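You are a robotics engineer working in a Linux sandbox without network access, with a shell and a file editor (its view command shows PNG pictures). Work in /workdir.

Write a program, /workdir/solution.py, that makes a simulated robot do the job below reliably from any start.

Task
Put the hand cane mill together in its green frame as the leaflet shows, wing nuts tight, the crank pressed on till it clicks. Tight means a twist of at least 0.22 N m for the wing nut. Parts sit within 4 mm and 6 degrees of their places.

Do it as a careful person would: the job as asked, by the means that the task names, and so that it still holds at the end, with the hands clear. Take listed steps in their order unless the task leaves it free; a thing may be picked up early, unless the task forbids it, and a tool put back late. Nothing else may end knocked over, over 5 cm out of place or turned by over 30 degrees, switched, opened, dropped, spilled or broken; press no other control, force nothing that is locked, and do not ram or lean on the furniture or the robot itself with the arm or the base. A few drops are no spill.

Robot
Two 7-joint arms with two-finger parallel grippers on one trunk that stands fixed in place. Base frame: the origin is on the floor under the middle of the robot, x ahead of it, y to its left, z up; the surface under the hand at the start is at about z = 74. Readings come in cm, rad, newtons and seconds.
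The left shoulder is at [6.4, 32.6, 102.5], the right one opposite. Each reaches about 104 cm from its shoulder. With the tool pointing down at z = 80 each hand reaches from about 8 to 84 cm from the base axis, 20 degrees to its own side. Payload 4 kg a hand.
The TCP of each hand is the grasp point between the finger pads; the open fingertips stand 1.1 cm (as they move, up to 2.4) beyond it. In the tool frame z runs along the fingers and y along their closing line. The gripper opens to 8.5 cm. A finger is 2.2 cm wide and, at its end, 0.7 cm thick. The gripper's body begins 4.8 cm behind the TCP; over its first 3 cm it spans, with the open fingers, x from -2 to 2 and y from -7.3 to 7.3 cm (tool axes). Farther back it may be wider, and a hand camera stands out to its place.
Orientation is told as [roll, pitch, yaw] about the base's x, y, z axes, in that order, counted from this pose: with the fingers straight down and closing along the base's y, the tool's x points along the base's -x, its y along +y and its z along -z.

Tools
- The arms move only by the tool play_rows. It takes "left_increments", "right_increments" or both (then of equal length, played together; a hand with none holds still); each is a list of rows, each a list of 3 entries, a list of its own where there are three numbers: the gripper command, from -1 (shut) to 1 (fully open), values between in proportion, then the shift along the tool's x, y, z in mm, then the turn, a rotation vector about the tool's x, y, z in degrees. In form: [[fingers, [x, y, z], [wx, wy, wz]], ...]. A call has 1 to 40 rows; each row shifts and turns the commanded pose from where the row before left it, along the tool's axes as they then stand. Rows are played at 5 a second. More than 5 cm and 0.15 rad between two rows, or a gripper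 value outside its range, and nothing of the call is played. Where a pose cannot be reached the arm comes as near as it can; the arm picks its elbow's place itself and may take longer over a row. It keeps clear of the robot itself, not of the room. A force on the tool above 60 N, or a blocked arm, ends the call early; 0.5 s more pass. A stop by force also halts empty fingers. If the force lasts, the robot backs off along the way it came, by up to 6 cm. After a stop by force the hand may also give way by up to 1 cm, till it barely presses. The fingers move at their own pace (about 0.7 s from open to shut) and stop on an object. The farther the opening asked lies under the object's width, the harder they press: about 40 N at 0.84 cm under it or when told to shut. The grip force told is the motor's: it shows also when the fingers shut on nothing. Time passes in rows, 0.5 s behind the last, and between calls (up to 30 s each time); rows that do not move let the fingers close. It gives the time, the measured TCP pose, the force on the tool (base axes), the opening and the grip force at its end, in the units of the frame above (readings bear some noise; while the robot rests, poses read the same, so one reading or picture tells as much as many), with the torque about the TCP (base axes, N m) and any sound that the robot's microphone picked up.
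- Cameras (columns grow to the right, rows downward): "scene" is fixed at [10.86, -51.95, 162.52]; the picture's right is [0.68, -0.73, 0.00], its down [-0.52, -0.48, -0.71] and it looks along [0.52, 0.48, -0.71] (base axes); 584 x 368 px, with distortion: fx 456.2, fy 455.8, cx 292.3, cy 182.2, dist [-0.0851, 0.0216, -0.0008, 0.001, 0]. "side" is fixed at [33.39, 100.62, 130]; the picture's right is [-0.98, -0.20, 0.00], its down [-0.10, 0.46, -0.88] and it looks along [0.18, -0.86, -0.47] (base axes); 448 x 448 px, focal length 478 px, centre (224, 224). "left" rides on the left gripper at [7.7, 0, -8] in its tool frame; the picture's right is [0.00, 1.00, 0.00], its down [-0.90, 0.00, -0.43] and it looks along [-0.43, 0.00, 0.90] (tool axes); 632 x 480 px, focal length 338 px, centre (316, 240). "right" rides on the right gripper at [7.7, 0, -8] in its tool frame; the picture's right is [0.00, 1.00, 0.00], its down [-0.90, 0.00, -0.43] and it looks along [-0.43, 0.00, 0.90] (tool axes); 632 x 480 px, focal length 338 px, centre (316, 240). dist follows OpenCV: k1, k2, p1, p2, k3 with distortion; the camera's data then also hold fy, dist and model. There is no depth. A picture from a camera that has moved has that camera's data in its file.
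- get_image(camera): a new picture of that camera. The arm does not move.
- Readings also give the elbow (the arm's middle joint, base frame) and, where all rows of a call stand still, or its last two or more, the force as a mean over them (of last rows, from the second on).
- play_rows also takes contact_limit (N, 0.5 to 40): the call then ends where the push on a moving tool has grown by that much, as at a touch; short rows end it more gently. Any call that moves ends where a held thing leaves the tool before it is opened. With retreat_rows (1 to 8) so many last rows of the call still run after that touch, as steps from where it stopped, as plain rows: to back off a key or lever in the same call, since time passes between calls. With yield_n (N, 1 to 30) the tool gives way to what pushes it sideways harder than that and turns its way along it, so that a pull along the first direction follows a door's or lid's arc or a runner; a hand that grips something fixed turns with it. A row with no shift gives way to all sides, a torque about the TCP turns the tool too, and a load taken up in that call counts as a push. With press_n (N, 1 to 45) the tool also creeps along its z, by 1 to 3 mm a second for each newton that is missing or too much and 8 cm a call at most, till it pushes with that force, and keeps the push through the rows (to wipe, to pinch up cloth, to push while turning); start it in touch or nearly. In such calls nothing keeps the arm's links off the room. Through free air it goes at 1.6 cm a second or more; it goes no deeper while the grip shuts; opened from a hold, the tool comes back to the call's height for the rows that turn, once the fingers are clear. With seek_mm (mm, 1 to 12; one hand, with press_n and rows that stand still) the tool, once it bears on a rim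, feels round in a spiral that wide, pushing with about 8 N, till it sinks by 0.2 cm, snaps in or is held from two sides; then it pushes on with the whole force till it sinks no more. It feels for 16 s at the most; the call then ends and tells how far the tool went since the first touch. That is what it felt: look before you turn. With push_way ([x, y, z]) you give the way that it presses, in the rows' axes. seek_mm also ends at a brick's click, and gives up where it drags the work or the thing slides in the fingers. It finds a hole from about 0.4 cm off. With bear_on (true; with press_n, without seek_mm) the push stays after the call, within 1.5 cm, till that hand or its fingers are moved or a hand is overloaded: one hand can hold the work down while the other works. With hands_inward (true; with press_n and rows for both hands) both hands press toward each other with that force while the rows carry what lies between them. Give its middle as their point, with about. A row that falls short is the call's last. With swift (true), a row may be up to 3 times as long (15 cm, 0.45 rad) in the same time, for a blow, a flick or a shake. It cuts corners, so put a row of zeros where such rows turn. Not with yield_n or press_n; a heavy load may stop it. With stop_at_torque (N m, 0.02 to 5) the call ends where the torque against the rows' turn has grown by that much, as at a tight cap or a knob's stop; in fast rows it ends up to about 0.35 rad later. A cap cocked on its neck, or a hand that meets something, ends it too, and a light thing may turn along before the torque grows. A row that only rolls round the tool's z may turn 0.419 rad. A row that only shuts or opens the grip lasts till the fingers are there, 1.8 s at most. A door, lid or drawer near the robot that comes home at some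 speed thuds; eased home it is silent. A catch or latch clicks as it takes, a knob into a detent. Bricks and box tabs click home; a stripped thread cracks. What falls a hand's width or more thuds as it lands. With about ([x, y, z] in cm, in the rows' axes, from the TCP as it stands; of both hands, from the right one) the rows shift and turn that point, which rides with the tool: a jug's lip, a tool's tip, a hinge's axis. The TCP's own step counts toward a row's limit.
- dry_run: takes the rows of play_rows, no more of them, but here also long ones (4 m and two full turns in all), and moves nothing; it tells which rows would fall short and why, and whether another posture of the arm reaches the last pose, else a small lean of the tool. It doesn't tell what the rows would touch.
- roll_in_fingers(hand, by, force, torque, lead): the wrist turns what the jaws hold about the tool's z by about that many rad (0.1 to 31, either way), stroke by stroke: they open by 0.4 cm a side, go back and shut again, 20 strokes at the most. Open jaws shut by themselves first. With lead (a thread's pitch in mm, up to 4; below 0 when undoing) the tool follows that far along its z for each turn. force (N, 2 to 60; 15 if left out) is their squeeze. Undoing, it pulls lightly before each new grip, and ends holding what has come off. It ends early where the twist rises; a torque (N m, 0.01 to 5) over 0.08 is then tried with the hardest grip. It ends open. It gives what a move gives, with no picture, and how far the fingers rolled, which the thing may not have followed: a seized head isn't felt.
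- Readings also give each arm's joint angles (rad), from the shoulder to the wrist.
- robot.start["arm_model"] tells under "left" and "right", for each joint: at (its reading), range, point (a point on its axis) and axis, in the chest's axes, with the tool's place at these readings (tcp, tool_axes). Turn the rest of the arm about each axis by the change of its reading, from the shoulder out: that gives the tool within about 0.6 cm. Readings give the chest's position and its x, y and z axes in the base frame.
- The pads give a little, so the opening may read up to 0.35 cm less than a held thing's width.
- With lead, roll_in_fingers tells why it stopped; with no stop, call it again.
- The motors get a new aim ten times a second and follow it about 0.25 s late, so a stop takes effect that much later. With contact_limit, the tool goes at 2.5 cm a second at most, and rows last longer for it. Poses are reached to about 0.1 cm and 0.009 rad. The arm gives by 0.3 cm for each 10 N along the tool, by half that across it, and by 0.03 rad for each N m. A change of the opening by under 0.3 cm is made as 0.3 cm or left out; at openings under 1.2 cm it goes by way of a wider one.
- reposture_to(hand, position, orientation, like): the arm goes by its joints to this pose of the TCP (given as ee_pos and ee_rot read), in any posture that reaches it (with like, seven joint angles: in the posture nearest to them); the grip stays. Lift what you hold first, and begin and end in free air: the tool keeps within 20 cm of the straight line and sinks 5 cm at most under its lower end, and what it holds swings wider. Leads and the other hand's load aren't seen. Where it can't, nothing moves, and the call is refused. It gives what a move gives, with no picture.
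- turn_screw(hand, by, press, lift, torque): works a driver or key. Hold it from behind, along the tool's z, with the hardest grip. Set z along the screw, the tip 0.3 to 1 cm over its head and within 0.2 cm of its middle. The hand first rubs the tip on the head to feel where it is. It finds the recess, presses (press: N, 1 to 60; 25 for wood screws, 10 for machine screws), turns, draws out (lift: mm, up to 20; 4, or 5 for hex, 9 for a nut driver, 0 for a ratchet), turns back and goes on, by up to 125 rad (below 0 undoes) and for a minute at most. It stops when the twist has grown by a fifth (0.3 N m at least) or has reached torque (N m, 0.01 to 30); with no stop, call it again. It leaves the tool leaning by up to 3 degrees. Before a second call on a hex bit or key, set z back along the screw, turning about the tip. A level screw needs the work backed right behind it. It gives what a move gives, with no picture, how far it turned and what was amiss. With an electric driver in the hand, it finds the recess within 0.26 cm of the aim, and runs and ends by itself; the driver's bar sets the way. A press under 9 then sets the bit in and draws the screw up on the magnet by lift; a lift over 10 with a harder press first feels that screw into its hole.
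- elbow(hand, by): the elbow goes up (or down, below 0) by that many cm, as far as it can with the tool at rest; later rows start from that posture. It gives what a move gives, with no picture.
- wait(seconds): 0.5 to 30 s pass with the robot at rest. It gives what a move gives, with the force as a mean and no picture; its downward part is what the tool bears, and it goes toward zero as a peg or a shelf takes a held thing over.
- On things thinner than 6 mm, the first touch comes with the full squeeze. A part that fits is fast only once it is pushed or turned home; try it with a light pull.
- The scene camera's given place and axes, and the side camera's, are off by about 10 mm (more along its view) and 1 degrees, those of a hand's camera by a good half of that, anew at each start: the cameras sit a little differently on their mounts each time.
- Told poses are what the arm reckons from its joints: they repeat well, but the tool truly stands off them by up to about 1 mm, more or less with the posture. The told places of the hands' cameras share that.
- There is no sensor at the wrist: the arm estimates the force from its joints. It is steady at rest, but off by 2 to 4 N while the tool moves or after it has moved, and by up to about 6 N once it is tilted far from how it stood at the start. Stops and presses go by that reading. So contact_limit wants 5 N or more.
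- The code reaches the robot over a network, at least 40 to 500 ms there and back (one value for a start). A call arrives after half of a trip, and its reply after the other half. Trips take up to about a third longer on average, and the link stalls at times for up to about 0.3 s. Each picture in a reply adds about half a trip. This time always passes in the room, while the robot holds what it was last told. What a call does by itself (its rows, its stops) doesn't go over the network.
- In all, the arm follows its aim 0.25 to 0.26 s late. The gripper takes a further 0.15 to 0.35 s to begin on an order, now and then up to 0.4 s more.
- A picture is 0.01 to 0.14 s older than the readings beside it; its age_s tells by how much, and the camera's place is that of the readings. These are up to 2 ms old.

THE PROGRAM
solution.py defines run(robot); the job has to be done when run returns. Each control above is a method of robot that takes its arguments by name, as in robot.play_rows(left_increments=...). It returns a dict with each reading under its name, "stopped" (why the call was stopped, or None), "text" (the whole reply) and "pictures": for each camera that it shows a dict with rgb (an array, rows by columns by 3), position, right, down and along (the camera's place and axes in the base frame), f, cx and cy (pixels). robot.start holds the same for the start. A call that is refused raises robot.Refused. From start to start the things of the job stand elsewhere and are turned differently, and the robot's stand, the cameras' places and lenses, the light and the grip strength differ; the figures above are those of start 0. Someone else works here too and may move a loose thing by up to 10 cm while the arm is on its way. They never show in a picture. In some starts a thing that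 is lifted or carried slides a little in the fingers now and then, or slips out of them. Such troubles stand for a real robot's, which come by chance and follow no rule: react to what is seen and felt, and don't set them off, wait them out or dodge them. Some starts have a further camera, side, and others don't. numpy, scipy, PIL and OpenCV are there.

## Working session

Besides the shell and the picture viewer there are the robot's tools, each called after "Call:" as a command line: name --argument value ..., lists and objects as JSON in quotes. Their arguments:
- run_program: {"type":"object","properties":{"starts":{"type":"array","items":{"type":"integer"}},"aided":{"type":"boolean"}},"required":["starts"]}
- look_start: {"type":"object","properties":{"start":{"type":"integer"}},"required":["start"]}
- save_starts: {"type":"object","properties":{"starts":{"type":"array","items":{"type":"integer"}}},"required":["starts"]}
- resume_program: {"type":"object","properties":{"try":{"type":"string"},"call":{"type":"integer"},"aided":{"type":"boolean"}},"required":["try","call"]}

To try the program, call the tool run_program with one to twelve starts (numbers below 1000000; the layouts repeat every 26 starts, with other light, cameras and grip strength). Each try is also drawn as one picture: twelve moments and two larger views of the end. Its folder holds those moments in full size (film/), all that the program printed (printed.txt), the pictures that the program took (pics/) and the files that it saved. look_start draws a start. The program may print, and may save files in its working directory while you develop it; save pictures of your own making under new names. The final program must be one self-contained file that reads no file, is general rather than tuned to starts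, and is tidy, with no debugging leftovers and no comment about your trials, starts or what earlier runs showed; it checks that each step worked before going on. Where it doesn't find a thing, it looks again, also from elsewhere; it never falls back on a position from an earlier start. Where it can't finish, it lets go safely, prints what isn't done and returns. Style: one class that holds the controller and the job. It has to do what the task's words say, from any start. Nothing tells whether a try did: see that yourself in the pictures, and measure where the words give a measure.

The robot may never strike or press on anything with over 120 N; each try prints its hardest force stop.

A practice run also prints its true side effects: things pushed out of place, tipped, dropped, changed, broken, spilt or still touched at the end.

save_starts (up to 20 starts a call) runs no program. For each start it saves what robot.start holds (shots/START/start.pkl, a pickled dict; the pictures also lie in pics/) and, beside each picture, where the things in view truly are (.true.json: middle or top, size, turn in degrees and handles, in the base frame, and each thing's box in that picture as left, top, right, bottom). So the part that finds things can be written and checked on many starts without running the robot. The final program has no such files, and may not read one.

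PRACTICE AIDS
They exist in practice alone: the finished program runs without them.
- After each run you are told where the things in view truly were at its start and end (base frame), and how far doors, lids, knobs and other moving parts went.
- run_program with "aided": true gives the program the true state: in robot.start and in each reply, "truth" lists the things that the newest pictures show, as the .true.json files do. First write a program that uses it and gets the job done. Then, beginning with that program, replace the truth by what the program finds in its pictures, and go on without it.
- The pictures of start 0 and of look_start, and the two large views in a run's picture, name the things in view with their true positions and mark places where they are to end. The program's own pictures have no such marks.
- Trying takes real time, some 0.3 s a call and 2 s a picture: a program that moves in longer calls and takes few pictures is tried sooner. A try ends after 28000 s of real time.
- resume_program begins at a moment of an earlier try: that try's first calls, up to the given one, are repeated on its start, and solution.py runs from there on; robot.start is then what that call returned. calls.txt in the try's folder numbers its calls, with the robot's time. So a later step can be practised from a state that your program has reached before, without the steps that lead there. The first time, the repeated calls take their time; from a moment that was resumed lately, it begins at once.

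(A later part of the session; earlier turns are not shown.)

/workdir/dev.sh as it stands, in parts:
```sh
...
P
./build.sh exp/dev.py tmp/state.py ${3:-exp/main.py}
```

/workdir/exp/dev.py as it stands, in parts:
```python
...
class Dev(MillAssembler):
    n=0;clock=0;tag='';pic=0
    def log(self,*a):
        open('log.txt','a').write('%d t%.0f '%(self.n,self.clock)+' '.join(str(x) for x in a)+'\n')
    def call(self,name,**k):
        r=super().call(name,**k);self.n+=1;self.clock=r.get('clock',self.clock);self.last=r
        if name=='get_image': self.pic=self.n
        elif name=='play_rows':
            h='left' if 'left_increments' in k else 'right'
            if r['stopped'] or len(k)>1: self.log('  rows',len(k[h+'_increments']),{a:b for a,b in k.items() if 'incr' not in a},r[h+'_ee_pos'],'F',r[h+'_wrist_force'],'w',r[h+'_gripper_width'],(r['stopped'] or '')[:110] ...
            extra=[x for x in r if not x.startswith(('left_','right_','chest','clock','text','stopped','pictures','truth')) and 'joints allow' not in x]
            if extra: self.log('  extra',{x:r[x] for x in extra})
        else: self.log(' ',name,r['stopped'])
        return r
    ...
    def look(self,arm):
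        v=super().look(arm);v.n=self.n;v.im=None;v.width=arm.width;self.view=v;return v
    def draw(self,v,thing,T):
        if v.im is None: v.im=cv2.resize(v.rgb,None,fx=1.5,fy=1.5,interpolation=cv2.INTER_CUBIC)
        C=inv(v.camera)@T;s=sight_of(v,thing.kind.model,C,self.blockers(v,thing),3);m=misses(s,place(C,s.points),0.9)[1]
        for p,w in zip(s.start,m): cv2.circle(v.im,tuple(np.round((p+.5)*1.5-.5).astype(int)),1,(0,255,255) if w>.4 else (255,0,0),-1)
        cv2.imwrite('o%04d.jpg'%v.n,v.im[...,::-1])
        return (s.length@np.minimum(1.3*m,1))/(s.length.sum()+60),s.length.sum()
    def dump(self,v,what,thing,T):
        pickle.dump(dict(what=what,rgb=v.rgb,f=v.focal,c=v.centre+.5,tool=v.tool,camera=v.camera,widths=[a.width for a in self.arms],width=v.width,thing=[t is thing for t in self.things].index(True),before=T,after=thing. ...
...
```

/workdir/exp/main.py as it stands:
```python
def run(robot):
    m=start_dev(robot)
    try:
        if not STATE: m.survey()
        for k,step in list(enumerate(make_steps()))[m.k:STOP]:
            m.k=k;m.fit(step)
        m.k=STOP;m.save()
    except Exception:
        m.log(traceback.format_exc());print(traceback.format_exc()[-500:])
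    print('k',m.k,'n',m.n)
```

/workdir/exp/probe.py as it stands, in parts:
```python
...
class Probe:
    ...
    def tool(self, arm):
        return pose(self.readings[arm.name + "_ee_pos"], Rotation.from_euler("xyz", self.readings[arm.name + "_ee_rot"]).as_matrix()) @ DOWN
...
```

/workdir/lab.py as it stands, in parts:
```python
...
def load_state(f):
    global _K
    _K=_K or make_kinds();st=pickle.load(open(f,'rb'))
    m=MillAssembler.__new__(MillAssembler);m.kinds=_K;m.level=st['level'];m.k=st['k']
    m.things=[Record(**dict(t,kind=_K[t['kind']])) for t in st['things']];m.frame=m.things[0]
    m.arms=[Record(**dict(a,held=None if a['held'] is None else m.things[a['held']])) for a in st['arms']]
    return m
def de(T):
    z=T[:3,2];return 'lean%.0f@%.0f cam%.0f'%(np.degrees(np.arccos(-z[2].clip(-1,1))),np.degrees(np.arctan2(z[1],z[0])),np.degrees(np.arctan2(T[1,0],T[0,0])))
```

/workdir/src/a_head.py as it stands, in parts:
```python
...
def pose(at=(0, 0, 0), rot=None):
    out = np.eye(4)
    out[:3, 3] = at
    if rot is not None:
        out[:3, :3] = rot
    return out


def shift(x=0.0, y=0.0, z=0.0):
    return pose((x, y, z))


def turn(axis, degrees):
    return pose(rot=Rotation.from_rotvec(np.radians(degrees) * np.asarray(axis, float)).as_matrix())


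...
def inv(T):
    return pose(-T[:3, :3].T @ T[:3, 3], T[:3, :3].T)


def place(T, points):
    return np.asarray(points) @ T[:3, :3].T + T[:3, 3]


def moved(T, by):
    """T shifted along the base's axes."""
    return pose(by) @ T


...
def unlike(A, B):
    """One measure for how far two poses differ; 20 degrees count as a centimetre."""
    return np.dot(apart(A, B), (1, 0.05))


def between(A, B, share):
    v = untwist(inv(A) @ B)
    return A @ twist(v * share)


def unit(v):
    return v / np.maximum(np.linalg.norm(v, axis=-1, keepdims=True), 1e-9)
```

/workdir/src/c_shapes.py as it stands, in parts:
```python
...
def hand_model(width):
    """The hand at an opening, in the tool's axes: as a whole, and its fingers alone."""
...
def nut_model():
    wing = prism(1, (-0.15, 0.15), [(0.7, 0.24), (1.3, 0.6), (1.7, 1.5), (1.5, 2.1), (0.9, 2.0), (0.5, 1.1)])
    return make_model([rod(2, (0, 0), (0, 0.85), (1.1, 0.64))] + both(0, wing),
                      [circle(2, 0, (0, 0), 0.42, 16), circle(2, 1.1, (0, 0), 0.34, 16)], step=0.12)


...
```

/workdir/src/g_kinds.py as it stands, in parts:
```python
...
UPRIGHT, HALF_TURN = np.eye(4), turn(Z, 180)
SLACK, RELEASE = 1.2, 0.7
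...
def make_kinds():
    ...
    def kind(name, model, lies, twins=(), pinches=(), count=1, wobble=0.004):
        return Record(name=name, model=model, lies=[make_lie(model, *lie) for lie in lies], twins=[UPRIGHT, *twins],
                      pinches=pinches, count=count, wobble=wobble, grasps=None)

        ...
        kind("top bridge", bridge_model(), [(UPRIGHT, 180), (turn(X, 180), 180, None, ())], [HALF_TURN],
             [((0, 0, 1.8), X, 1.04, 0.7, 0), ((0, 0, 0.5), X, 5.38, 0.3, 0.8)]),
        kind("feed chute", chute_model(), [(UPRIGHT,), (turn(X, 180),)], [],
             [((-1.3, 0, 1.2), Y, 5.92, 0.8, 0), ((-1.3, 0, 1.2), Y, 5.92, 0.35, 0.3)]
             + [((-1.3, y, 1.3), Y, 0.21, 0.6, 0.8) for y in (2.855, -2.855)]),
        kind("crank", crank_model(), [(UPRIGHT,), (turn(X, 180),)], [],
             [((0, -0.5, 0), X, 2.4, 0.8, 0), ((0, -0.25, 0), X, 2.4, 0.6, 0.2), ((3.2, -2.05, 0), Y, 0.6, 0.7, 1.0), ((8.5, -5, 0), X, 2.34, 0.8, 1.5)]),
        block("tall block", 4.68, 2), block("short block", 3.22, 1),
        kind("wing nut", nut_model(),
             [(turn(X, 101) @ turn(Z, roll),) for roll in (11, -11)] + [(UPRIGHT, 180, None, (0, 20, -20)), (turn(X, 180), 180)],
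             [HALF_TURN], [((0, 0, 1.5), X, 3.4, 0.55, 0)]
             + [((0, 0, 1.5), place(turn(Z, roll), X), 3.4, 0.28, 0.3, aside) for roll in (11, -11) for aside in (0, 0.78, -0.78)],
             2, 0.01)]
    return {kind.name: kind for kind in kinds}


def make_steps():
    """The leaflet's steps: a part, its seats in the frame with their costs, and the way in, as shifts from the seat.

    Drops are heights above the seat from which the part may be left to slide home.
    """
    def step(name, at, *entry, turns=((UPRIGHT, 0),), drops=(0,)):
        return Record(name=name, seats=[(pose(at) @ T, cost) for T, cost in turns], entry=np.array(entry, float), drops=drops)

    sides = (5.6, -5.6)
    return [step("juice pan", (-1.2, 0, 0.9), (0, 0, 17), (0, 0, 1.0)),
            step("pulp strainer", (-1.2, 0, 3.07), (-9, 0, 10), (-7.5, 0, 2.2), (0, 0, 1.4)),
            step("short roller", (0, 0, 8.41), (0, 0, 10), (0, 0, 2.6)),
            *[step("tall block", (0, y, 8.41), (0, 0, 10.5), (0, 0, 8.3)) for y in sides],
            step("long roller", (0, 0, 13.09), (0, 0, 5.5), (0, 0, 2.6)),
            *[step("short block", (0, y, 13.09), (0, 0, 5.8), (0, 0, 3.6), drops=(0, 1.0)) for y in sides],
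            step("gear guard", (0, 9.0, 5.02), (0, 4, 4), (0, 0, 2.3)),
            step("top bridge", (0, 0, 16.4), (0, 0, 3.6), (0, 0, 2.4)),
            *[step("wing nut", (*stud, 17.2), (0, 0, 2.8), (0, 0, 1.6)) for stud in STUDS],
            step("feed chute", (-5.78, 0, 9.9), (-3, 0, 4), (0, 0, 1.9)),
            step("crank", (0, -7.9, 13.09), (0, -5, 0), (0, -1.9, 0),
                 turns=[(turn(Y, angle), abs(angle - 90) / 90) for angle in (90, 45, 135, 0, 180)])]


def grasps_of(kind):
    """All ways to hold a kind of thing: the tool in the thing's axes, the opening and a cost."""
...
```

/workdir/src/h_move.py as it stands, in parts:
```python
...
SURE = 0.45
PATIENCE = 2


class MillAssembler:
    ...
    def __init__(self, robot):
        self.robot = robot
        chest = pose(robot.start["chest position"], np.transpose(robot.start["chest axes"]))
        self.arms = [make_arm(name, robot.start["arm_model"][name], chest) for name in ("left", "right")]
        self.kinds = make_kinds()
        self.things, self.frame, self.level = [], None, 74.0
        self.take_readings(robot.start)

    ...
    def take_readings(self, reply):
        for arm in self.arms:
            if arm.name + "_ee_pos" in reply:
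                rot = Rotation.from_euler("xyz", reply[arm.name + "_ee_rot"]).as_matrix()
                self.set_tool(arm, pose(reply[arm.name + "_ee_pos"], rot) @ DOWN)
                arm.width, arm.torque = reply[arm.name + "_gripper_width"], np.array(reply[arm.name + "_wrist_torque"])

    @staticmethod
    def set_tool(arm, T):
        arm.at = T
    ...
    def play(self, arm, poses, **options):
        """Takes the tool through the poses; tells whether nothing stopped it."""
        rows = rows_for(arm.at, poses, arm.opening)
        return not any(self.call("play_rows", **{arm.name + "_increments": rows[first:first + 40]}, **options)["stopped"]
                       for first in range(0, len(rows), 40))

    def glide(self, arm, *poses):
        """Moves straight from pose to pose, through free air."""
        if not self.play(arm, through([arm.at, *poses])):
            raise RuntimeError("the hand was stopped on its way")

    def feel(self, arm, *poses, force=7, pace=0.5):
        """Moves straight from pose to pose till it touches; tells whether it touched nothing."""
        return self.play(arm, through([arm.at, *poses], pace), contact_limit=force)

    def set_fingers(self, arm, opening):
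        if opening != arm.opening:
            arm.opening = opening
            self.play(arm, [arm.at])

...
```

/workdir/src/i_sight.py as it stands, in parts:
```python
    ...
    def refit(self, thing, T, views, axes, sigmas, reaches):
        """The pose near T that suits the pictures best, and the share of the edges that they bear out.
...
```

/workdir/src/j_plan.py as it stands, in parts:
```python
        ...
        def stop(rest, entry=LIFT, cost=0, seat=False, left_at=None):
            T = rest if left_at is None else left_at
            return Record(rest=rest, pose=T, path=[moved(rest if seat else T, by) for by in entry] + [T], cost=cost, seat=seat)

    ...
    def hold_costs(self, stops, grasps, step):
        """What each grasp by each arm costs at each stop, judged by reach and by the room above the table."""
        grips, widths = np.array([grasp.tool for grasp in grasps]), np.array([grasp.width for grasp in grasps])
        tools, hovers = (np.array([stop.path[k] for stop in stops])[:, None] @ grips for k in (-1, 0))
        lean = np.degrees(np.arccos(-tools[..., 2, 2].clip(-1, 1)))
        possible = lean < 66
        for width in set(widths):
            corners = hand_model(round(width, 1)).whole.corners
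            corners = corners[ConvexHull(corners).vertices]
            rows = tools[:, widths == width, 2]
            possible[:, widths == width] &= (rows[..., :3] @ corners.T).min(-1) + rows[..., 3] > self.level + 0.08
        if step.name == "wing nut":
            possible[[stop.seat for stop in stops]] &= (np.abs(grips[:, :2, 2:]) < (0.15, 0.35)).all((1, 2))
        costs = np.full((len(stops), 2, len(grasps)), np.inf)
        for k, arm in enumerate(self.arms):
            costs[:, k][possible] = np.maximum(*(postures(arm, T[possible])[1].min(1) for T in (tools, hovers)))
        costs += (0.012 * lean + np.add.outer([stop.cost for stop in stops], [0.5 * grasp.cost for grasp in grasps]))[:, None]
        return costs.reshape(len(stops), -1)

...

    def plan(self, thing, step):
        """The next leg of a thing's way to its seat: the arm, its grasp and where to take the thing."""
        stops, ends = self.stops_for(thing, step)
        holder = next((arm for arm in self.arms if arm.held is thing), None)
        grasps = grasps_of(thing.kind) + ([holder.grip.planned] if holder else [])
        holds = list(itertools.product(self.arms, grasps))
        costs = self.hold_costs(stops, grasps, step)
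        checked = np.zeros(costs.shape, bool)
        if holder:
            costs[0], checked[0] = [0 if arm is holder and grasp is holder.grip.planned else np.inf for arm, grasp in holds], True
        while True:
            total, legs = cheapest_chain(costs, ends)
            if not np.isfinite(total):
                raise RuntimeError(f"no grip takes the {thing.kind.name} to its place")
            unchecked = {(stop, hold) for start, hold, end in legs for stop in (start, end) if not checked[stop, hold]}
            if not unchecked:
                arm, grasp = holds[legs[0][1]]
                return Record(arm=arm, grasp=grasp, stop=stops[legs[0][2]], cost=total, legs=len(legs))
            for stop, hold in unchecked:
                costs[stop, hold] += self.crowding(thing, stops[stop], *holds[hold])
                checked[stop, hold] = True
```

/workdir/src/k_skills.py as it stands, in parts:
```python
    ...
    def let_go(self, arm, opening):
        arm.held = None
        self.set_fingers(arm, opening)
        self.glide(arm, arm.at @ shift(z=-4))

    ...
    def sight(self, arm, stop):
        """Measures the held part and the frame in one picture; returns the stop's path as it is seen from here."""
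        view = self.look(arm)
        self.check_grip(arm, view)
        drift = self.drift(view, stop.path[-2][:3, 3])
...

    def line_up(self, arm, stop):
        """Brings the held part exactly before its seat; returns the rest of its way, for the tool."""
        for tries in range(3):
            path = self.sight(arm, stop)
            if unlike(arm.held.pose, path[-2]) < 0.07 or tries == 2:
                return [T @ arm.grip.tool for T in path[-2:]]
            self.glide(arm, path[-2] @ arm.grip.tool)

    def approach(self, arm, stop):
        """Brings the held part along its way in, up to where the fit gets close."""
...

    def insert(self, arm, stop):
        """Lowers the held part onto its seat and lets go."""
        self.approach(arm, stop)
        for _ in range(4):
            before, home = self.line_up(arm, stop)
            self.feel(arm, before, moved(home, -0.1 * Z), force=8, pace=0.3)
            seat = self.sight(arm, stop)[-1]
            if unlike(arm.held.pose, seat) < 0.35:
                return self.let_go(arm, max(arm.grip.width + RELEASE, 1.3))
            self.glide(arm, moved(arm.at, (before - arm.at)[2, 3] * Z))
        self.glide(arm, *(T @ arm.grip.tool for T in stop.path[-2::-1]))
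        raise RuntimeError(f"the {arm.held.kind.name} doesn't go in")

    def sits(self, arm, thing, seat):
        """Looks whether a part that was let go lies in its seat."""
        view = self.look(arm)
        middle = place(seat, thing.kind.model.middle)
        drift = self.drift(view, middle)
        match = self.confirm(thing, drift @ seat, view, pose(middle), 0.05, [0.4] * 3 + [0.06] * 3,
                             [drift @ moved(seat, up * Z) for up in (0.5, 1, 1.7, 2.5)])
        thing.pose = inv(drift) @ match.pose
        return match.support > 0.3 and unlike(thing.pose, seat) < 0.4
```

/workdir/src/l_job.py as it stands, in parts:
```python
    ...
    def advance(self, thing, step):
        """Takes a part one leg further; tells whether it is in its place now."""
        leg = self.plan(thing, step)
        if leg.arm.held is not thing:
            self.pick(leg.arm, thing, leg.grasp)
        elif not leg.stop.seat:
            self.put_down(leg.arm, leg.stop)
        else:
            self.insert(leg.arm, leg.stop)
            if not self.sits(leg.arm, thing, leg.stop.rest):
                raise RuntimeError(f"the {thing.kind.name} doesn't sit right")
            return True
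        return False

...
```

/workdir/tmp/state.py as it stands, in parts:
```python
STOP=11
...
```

```bash
cd /workdir
python - <<'E'
s=open('src/g_kinds.py').read()
old=s[s.index('        kind("wing nut", nut_model()'):s.index("    return {kind.name")]
s=s.replace(old,'''        kind("wing nut", nut_model(),
             [(turn(X, 101) @ turn(Z, roll),) for roll in (11, -11)]
             + [(UPRIGHT, 180, None, (0, 15, -15, 30, -30)), (turn(X, 180), 180)], [HALF_TURN],
             [((0, 0, 1.7), Y, 0.3, 0.3, 0), ((0, 0, 1.5), X, 3.4, 0.55, 0.3)]
             + [((0, 0, 1.5), place(turn(Z, roll), X), 3.4, 0.28, 0.3, aside) for roll in (11, -11) for aside in (0, 0.6, -0.6)],
             2, 0.01)]
''')
s=s.replace('''(*stud, 17.2), (0, 0, 2.8), (0, 0, 1.6)) for''','''(*stud, 17.2), (0, 0, 3.0), (0, 0, 1.7), drops=(0.8,)) for''')
s=s.replace('''    Drops are heights above the seat from which the part may be left to slide home.''','''    Drops are heights above the seat from which the part may be left to slide home, or is screwed home.''')
open('src/g_kinds.py','w').write(s)
s=open('src/j_plan.py').read()
s=s.replace("(np.abs(grips[:, :2, 2:]) < (0.15, 0.35)).all((1, 2))","(np.abs(grips[:, :2, 2:]) < (0.1, 0.25)).all((1, 2)) & (widths < 1)")
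s=s.replace("possible = lean < 66","possible = lean < 70")
open('src/j_plan.py','w').write(s)
s=open('src/h_move.py').read()
s=s.replace('''                arm.width, arm.torque = reply[arm.name + "_gripper_width"], np.array(reply[arm.name + "_wrist_torque"])
''','''                arm.width, arm.torque = reply[arm.name + "_gripper_width"], np.array(reply[arm.name + "_wrist_torque"])
                arm.wound = -arm.side * np.degrees(reply[arm.name + "_joint angles"][6])
        self.clicked |= "click" in str(reply.get("heard"))
''').replace("self.things, self.frame, self.level = [], None, 74.0","self.things, self.frame, self.level, self.clicked = [], None, 74.0, False")
open('src/h_move.py','w').write(s)

s=open('src/k_skills.py').read()
s=s.replace("""            self.glide(arm, path[-2] @ arm.grip.tool)
""","""            self.glide(arm, between(arm.at, path[-2] @ arm.grip.tool, 0.6 if tries or miss < 0.15 else 1))
""").replace("""            if unlike(arm.held.pose, path[-2]) < 0.07 or tries == 2:
""","""            miss = unlike(arm.held.pose, path[-2])
            if miss < 0.08 or tries == 2:
""")
a=s.index("    def insert(");b=s.index("    def sits(")
s=s[:a]+'''    def insert(self, arm, stop):
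        """Brings the held part to its seat, gently."""
        self.approach(arm, stop)
        for _ in range(4):
            before, home = self.line_up(arm, stop)
            way = unit((home - before)[:3, 3])
            self.feel(arm, before, moved(home, 0.1 * way), force=8, pace=0.3)
            if unlike(arm.held.pose, self.sight(arm, stop)[-1]) < 0.35:
                return
            self.glide(arm, moved(arm.at, (before - arm.at)[:3, 3] @ way * way))
        self.glide(arm, *(T @ arm.grip.tool for T in stop.path[-2::-1]))
        raise RuntimeError(f"the {arm.held.kind.name} doesn't go in")

    def roll(self, arm, degrees, sink=0.0, **options):
        """Turns the hand about its own axis, clockwise from above; tells whether nothing stopped it."""
        count = int(abs(degrees) / 12.1) + 1
        return self.play(arm, [arm.at @ turn(Z, degrees * k / count) @ shift(z=sink * k / count) for k in range(1, count + 1)], **options)

    def tighten(self, arm):
        """Turns a nut on in small steps; tells whether it got tight."""
        twists = [0]
        for _ in range(9):
            self.roll(arm, 4)
            twists.append(arm.torque[2] - arm.idle_twist)
            if np.mean(twists[-2:]) > TIGHT or arm.width > 0.55 and twists[-1] > 0.6 * TIGHT:
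                return True
        return False

    def screw_down(self, arm, stop):
        """Turns a nut down its stud by half turns, holding its wings by their faces, till it is tight."""
        nut, grip, arm.held = arm.held, arm.grip.planned.tool, None
        self.roll(arm, np.clip(100 - arm.wound, 20, 240), press_n=4)
        for stroke in range(36):
            if arm.wound > 40:
                wings = arm.at @ inv(grip)
                self.set_fingers(arm, NUT_OPENING)
                if stroke % 4 == 0:
                    arm.idle_twist = arm.torque[2]
                    self.glide(arm, self.measure_nut(arm, nut, wings, stop.rest) @ grip)
                self.roll(arm, -180)
                self.set_fingers(arm, 0)
            if arm.width > 0.8 or arm.width < 0.1:
                raise RuntimeError("the fingers missed the wings of the nut")
            angle = min(180, 100 - arm.wound)
            if not self.roll(arm, angle, PITCH * angle / 360, stop_at_torque=0.35) and self.tighten(arm):
                break
        else:
            raise RuntimeError("the wing nut doesn't get tight")
        wings = arm.at @ inv(grip)
        self.set_fingers(arm, NUT_OPENING)
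        self.measure_nut(arm, nut, wings, stop.rest)
        stop.rest = pose(stop.rest[:3, 3], nut.pose[:3, :3])

    def measure_nut(self, arm, nut, near, seat):
        """Measures how high a nut stands on its stud; returns its pose as it is seen from here."""
        view = self.look(arm)
        drift = self.drift(view, seat[:3, 3])
        stud = pose((*place(drift, seat[:3, 3])[:2], near[2, 3])) @ turn(Z, np.degrees(np.arctan2(near[1, 0], near[0, 0])))
        match = max((self.refit(nut, moved(stud, up * Z), [view], stud, [0.03, 0.03, 0.2, 0.003, 0.003, 0.05], (8, 5, 3))
                     for up in (0, 0.2, -0.2)), key=lambda match: match.support)
        if match.support < 0.3:
            raise RuntimeError("the wing nut isn't seen on its stud")
        nut.pose = inv(drift) @ match.pose
        return pose((*stud[:2, 3], match.pose[2, 3]), stud[:3, :3])

'''+s[b:]
s=s.replace("if unlike(arm.held.pose, self.sight(arm, stop)[-1]) < 0.35:","seat = self.sight(arm, stop)[-1]\n            if unlike(arm.held.pose, seat) < 0.35:")
open('src/k_skills.py','w').write(s)
s=open('src/h_move.py').read()
s=s.replace("PATIENCE = 2\n","PATIENCE = 2\nPITCH, NUT_OPENING, TIGHT = 0.1, 4.4, 0.5\n")
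open('src/h_move.py','w').write(s)
s=open('src/l_job.py').read()
s=s.replace('''            self.insert(leg.arm, leg.stop)
''','''            self.insert(leg.arm, leg.stop)
            if step.name == "wing nut":
                self.screw_down(leg.arm, leg.stop)
            self.let_go(leg.arm, max(leg.arm.opening, leg.arm.grip.width + RELEASE, 1.3))
''')
open('src/l_job.py','w').write(s)
s=open('exp/dev.py').read()
s=s.replace("    n=0;clock=0;","    clicked=False;n=0;clock=0;")
s=s.replace("    def plan(self","""    def measure_nut(self,arm,nut,near,seat):
        T=super().measure_nut(arm,nut,near,seat);self.dump(self.view,'nut',nut,near);self.log(' nut','q%.2f L%.0f'%self.draw(self.view,nut,self.D@nut.pose),nut.pose[:3,3]-seat[:3,3],'vs hand',T[:3,3]-near[:3,3]);return T
    def tighten(self,arm):
        ok=super().tighten(arm);self.log(' tighten',ok,arm.torque[2],arm.idle_twist,arm.width);return ok
    def plan(self""")
s=s.replace("'w',r[h+'_gripper_width'],","'T',r[h+'_wrist_torque'][2],'w',r[h+'_gripper_width'],")
s=s.replace("if r['stopped'] or len(k)>1:","if r['stopped'] or len(k)>1 or abs(k[h+'_increments'][0][2][2]-4)<1e-3:")
open('exp/dev.py','w').write(s)
E
cat > tmp/p1.py <<'E'
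from lab import *
m=load_state('runs/014_start0/s0277.pkl');steps=make_steps()
for th in [t for t in m.things if t.kind.name=='wing nut']:
    l=max(th.kind.lies,key=lambda l:l.pose[2,:3]@th.pose[2,:3]);c=place(th.pose,th.kind.model.middle)
    Y_=th.pose@inv(l.pose);th.pose=shift(*Y_[:2,3],m.level)@turn(Z,np.degrees(np.arctan2(Y_[1,0],Y_[0,0])))@l.pose
    t=time.time();leg=m.plan(th,steps[10]);print(leg.arm.name,leg.cost,leg.legs,de(th.pose@leg.grasp.tool),de(leg.stop.pose@leg.grasp.tool),leg.stop.pose[:3,3],time.time()-t,len(grasps_of(th.kind)))
T0=shift(60,-30,74)@th.kind.lies[0].pose
for gr in grasps_of(th.kind):
    T=T0@gr.tool;cl=(place(T,hand_model(3.4).whole.corners)[:,2].min()-74).round(2)
    if -T[2,2]>.4 and abs(T[2,1])<.05 and T[0,1]>0 and cl>-.2: print(de(T),round(gr.cost,2),gr.tool[:3,3],cl,place(inv(gr.tool),(0,0,1.5)))
E
python -c "exec(open('tmp/p1.py').read())"
```

```text
Traceback (most recent call last):
  File "<string>", line 1, in <module>
    exec(open('tmp/p1.py').read())
    ~~~~^^^^^^^^^^^^^^^^^^^^^^^^^^
  File "<string>", line 6, in <module>
  File "src", line 1121, in plan
RuntimeError: no grip takes the wing nut to its place
```

```bash
cd /workdir && ls && wc -l src/*.py && cat build.sh dev.sh && cat src/a_head.py src/g_kinds.py
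```

```text
__pycache__
build.sh
det.py
dev.sh
exp
lab.py
old
ov.py
pics
plantest.py
runs
shots
solution.py
src
start0
tmp
tools_ba.py
tools_fit.py
tools_g.py
tools_m.py
tools_r.py
   77 src/a_head.py
  102 src/b_model.py
  126 src/c_shapes.py
  104 src/d_see.py
  100 src/e_find.py
  118 src/f_arm.py
  129 src/g_kinds.py
  131 src/h_move.py
  159 src/i_sight.py
   82 src/j_plan.py
  152 src/k_skills.py
   47 src/l_job.py
 1327 total
#!/bin/bash
# build.sh            -> final solution; build.sh exp/x.py -> sources + experiment (own run())
cd /workdir
if [ -z "$1" ]; then cat src/[a-z]_*.py > solution.py; else cat src/[a-y]_*.py "$@" > solution.py; fi
python -m py_compile solution.py && wc -l solution.py
#!/bin/bash
# dev.sh STOP [state.pkl] [main file]
cd /workdir
python - "$@" <<'P'
import sys,zlib,base64
st=repr(base64.b64encode(zlib.compress(open(sys.argv[2],'rb').read())).decode()) if len(sys.argv)>2 and sys.argv[2]!='-' else 'None'
open('tmp/state.py','w').write('STOP=%s\nSTATE=%s\n'%(sys.argv[1],st))
P
./build.sh exp/dev.py tmp/state.py ${3:-exp/main.py}
"""Puts the hand cane mill together, in the order of its leaflet.

Every part has a model made of convex solids. The hand cameras are calibrated on the frame, parts are
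found by fitting the edges of their models to the pictures, and the same models keep the hands clear.
Lengths are in cm, poses are 4 x 4 matrices.
"""
import functools
import itertools
from types import SimpleNamespace as Record

import cv2
import numpy as np
from scipy.spatial import ConvexHull
from scipy.spatial.transform import Rotation

X, Y, Z = np.eye(3)


# ---------------------------------------------------------------- poses

def pose(at=(0, 0, 0), rot=None):
    out = np.eye(4)
    out[:3, 3] = at
    if rot is not None:
        out[:3, :3] = rot
    return out


def shift(x=0.0, y=0.0, z=0.0):
    return pose((x, y, z))


def turn(axis, degrees):
    return pose(rot=Rotation.from_rotvec(np.radians(degrees) * np.asarray(axis, float)).as_matrix())


def twist(v):
    """The pose for a shift and a rotation vector."""
    return pose(v[:3], Rotation.from_rotvec(v[3:6]).as_matrix())


def untwist(T):
    return np.r_[T[:3, 3], Rotation.from_matrix(T[:3, :3]).as_rotvec()]


def inv(T):
    return pose(-T[:3, :3].T @ T[:3, 3], T[:3, :3].T)


def place(T, points):
    return np.asarray(points) @ T[:3, :3].T + T[:3, 3]


def moved(T, by):
    """T shifted along the base's axes."""
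    return pose(by) @ T


def apart(A, B):
    """Distance and angle (degrees) between two poses."""
    v = untwist(inv(A) @ B)
    return np.linalg.norm(v[:3]), np.degrees(np.linalg.norm(v[3:]))


def unlike(A, B):
    """One measure for how far two poses differ; 20 degrees count as a centimetre."""
    return np.dot(apart(A, B), (1, 0.05))


def between(A, B, share):
    v = untwist(inv(A) @ B)
    return A @ twist(v * share)


def unit(v):
    return v / np.maximum(np.linalg.norm(v, axis=-1, keepdims=True), 1e-9)



# ---------------------------------------------------------------- the things, their grips and their places

UPRIGHT, HALF_TURN = np.eye(4), turn(Z, 180)
SLACK, RELEASE = 1.2, 0.7


def make_lie(model, rest, period=360, height=None, tilts=(0,)):
    """A way to lie on the table. It looks the same after turning by the period, and may be put down at the tilts."""
    def lowered(T):
        corners = place(T, model.corners)
        middle = (corners.min(0) + corners.max(0)) / 2
        return shift(-middle[0], -middle[1], height or -corners[:, 2].min()) @ T

    return Record(pose=lowered(rest), period=period, tilted=[lowered(turn(X, tilt) @ rest) for tilt in tilts], table=None)


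def make_kinds():
    """All kinds of things, the large ones first.

    A lie is (rest, period, height, tilts). Twins are the turns that leave a thing as it is. A pinch is
    (a point between the pads, their closing line, their opening, how far the tips pass the point, its cost);
    a further entry shifts the pads sideways from the point.
    """
    def kind(name, model, lies, twins=(), pinches=(), count=1, wobble=0.004):
        return Record(name=name, model=model, lies=[make_lie(model, *lie) for lie in lies], twins=[UPRIGHT, *twins],
                      pinches=pinches, count=count, wobble=wobble, grasps=None)

    def roller(name, long):
        return kind(name, roller_model(long), [(UPRIGHT, 360, 3.53, ()), (turn(X, 2.3), 360, None, ())],
                    [turn(Y, angle) for angle in (-30, -15, 15, 30)],
                    [((0, y, 0), X, 4.36, 1.0, 0.3 * abs(y - 0.8)) for y in (-0.7, 0.8, 2.0)])

    def block(name, height, grooves):
        lies = [(UPRIGHT, 180), (turn(X, 90),), (turn(Y, 90),), (turn(X, 180), 180)]
        pinches = [((0, 0, height - 0.6), Y, 2.1, depth, cost) for depth, cost in ((0.6, 0), (0.25, 0.3))]
        pinches += [((0, 0, z), axis, width, 0.55, 0.6) for axis, width in ((X, 3.0), (Y, 2.1)) for z in (height / 2, 0.8)]
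        return kind(name, block_model(height, grooves), lies[:5 - grooves], [HALF_TURN], pinches, 2)

    kinds = [
        kind("frame", frame_model(), [(UPRIGHT,)]), kind("leaflet", leaflet_model(), [(UPRIGHT,)]),
        roller("long roller", True), roller("short roller", False), kind("roller rest", rest_model(), [(UPRIGHT, 180)]),
        kind("juice pan", pan_model(), [(UPRIGHT, 180), (turn(X, 90),), (turn(X, 180), 180)], [HALF_TURN],
             [((6.41, 0, 2.0), X, 0.14, 0.9, 0), ((0, 4.11, 2.0), Y, 0.14, 0.9, 0)]),
        kind("pulp strainer", strainer_model(), [(UPRIGHT, 180), (turn(X, 180), 180, None, ())], [HALF_TURN],
             [((5.955, 0, 2.0), X, 0.15, 0.55, 0)]),
        kind("gear guard", guard_model(), [(UPRIGHT,), (turn(X, 90),), (turn(X, -91),), (turn(Y, 90),), (turn(Y, -90),)], [],
             [((0, 1.35, 9.9), X, 0.42, 1.0, 0.3), ((0, -1.0, 10.0), X, 6.18, 1.0, 0), ((0, -1.0, 7.0), X, 6.18, 0.7, 0.5)]),
        kind("top bridge", bridge_model(), [(UPRIGHT, 180), (turn(X, 180), 180, None, ())], [HALF_TURN],
             [((0, 0, 1.8), X, 1.04, 0.7, 0), ((0, 0, 0.5), X, 5.38, 0.3, 0.8)]),
        kind("feed chute", chute_model(), [(UPRIGHT,), (turn(X, 180),)], [],
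             [((-1.3, 0, 1.2), Y, 5.92, 0.8, 0), ((-1.3, 0, 1.2), Y, 5.92, 0.35, 0.3)]
             + [((-1.3, y, 1.3), Y, 0.21, 0.6, 0.8) for y in (2.855, -2.855)]),
        kind("crank", crank_model(), [(UPRIGHT,), (turn(X, 180),)], [],
             [((0, -0.5, 0), X, 2.4, 0.8, 0), ((0, -0.25, 0), X, 2.4, 0.6, 0.2), ((3.2, -2.05, 0), Y, 0.6, 0.7, 1.0), ((8.5, -5, 0), X, 2.34, 0.8, 1.5)]),
        block("tall block", 4.68, 2), block("short block", 3.22, 1),
        kind("wing nut", nut_model(),
             [(turn(X, 101) @ turn(Z, roll),) for roll in (11, -11)]
             + [(UPRIGHT, 180, None, (0, 15, -15, 30, -30)), (turn(X, 180), 180)], [HALF_TURN],
             [((0, 0, 1.7), Y, 0.3, 0.3, 0), ((0, 0, 1.5), X, 3.4, 0.55, 0.3)]
             + [((0, 0, 1.5), place(turn(Z, roll), X), 3.4, 0.28, 0.3, aside) for roll in (11, -11) for aside in (0, 0.6, -0.6)],
             2, 0.01)]
    return {kind.name: kind for kind in kinds}


def make_steps():
    """The leaflet's steps: a part, its seats in the frame with their costs, and the way in, as shifts from the seat.

    Drops are heights above the seat from which the part may be left to slide home, or is screwed home.
    """
    def step(name, at, *entry, turns=((UPRIGHT, 0),), drops=(0,)):
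        return Record(name=name, seats=[(pose(at) @ T, cost) for T, cost in turns], entry=np.array(entry, float), drops=drops)

    sides = (5.6, -5.6)
    return [step("juice pan", (-1.2, 0, 0.9), (0, 0, 17), (0, 0, 1.0)),
            step("pulp strainer", (-1.2, 0, 3.07), (-9, 0, 10), (-7.5, 0, 2.2), (0, 0, 1.4)),
            step("short roller", (0, 0, 8.41), (0, 0, 10), (0, 0, 2.6)),
            *[step("tall block", (0, y, 8.41), (0, 0, 10.5), (0, 0, 8.3)) for y in sides],
            step("long roller", (0, 0, 13.09), (0, 0, 5.5), (0, 0, 2.6)),
            *[step("short block", (0, y, 13.09), (0, 0, 5.8), (0, 0, 3.6), drops=(0, 1.0)) for y in sides],
            step("gear guard", (0, 9.0, 5.02), (0, 4, 4), (0, 0, 2.3)),
            step("top bridge", (0, 0, 16.4), (0, 0, 3.6), (0, 0, 2.4)),
            *[step("wing nut", (*stud, 17.2), (0, 0, 3.0), (0, 0, 1.7), drops=(0.8,)) for stud in STUDS],
            step("feed chute", (-5.78, 0, 9.9), (-3, 0, 4), (0, 0, 1.9)),
            step("crank", (0, -7.9, 13.09), (0, -5, 0), (0, -1.9, 0),
                 turns=[(turn(Y, angle), abs(angle - 90) / 90) for angle in (90, 45, 135, 0, 180)])]


def grasps_of(kind):
    """All ways to hold a kind of thing: the tool in the thing's axes, the opening and a cost."""
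    if kind.grasps is None:
        found = {}
        for (at, axis, width, depth, cost, *aside), angle, flip in itertools.product(kind.pinches, range(0, 360, 15), (0, 180)):
            aim = pose(at, np.c_[np.cross(axis, -Z), axis, -Z]) @ turn(Y, angle) @ turn(Z, flip) @ shift(*aside)
            for less in np.arange(0, max(depth, 0.1), 0.2):
                tool = aim @ shift(z=depth - less - fingertip(width))
                if all(gap(hand_model(round(width + more, 2)).whole, tool @ shift(z=-back), kind.model, UPRIGHT, 0.2) > least
                       for more, back, least in ((0.1, 0, 0.02), (SLACK, 0, 0.1), (SLACK, 1.5, 0.1), (SLACK, 3, 0.1))):
                    found.update({tuple((twin @ tool).round(2).ravel() + 0.0):
                                  Record(tool=twin @ tool, width=width, cost=cost + less) for twin in kind.twins})
                    break
        kind.grasps = list(found.values())
    return kind.grasps


def cheapest_chain(costs, ends):
    """The cheapest way to hand a thing on from stop 0 to one of the ends.

    costs[stop, hold] is what a hold costs at a stop. Returns its cost and its legs as (from, hold, to).
    """
    arrive, layers = np.r_[0, np.full(len(costs) - 1, np.inf)], []
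    for _ in range(4):
        taking = arrive[:, None] + costs
        putting = taking.min(0) + costs + 2.5
        arrive = putting.min(1)
        layers.append((taking.argmin(0), putting.argmin(1), arrive))
    total, depth, stop = min((layer[2][end], depth, end) for depth, layer in enumerate(layers) for end in ends)
    legs = []
    for sources, holds, _ in layers[depth::-1]:
        legs.insert(0, (sources[holds[stop]], holds[stop], stop))
        stop = legs[0][0]
    return total, legs


def lies_like(thing):
    """The lies that are like the thing's present one."""
    likeness = [max(lie.pose[2, :3] @ (thing.pose @ twin)[2, :3] for twin in thing.kind.twins) for lie in thing.kind.lies]
    return [lie for lie, alike in zip(thing.kind.lies, likeness) if alike > max(likeness) - 0.1]
```

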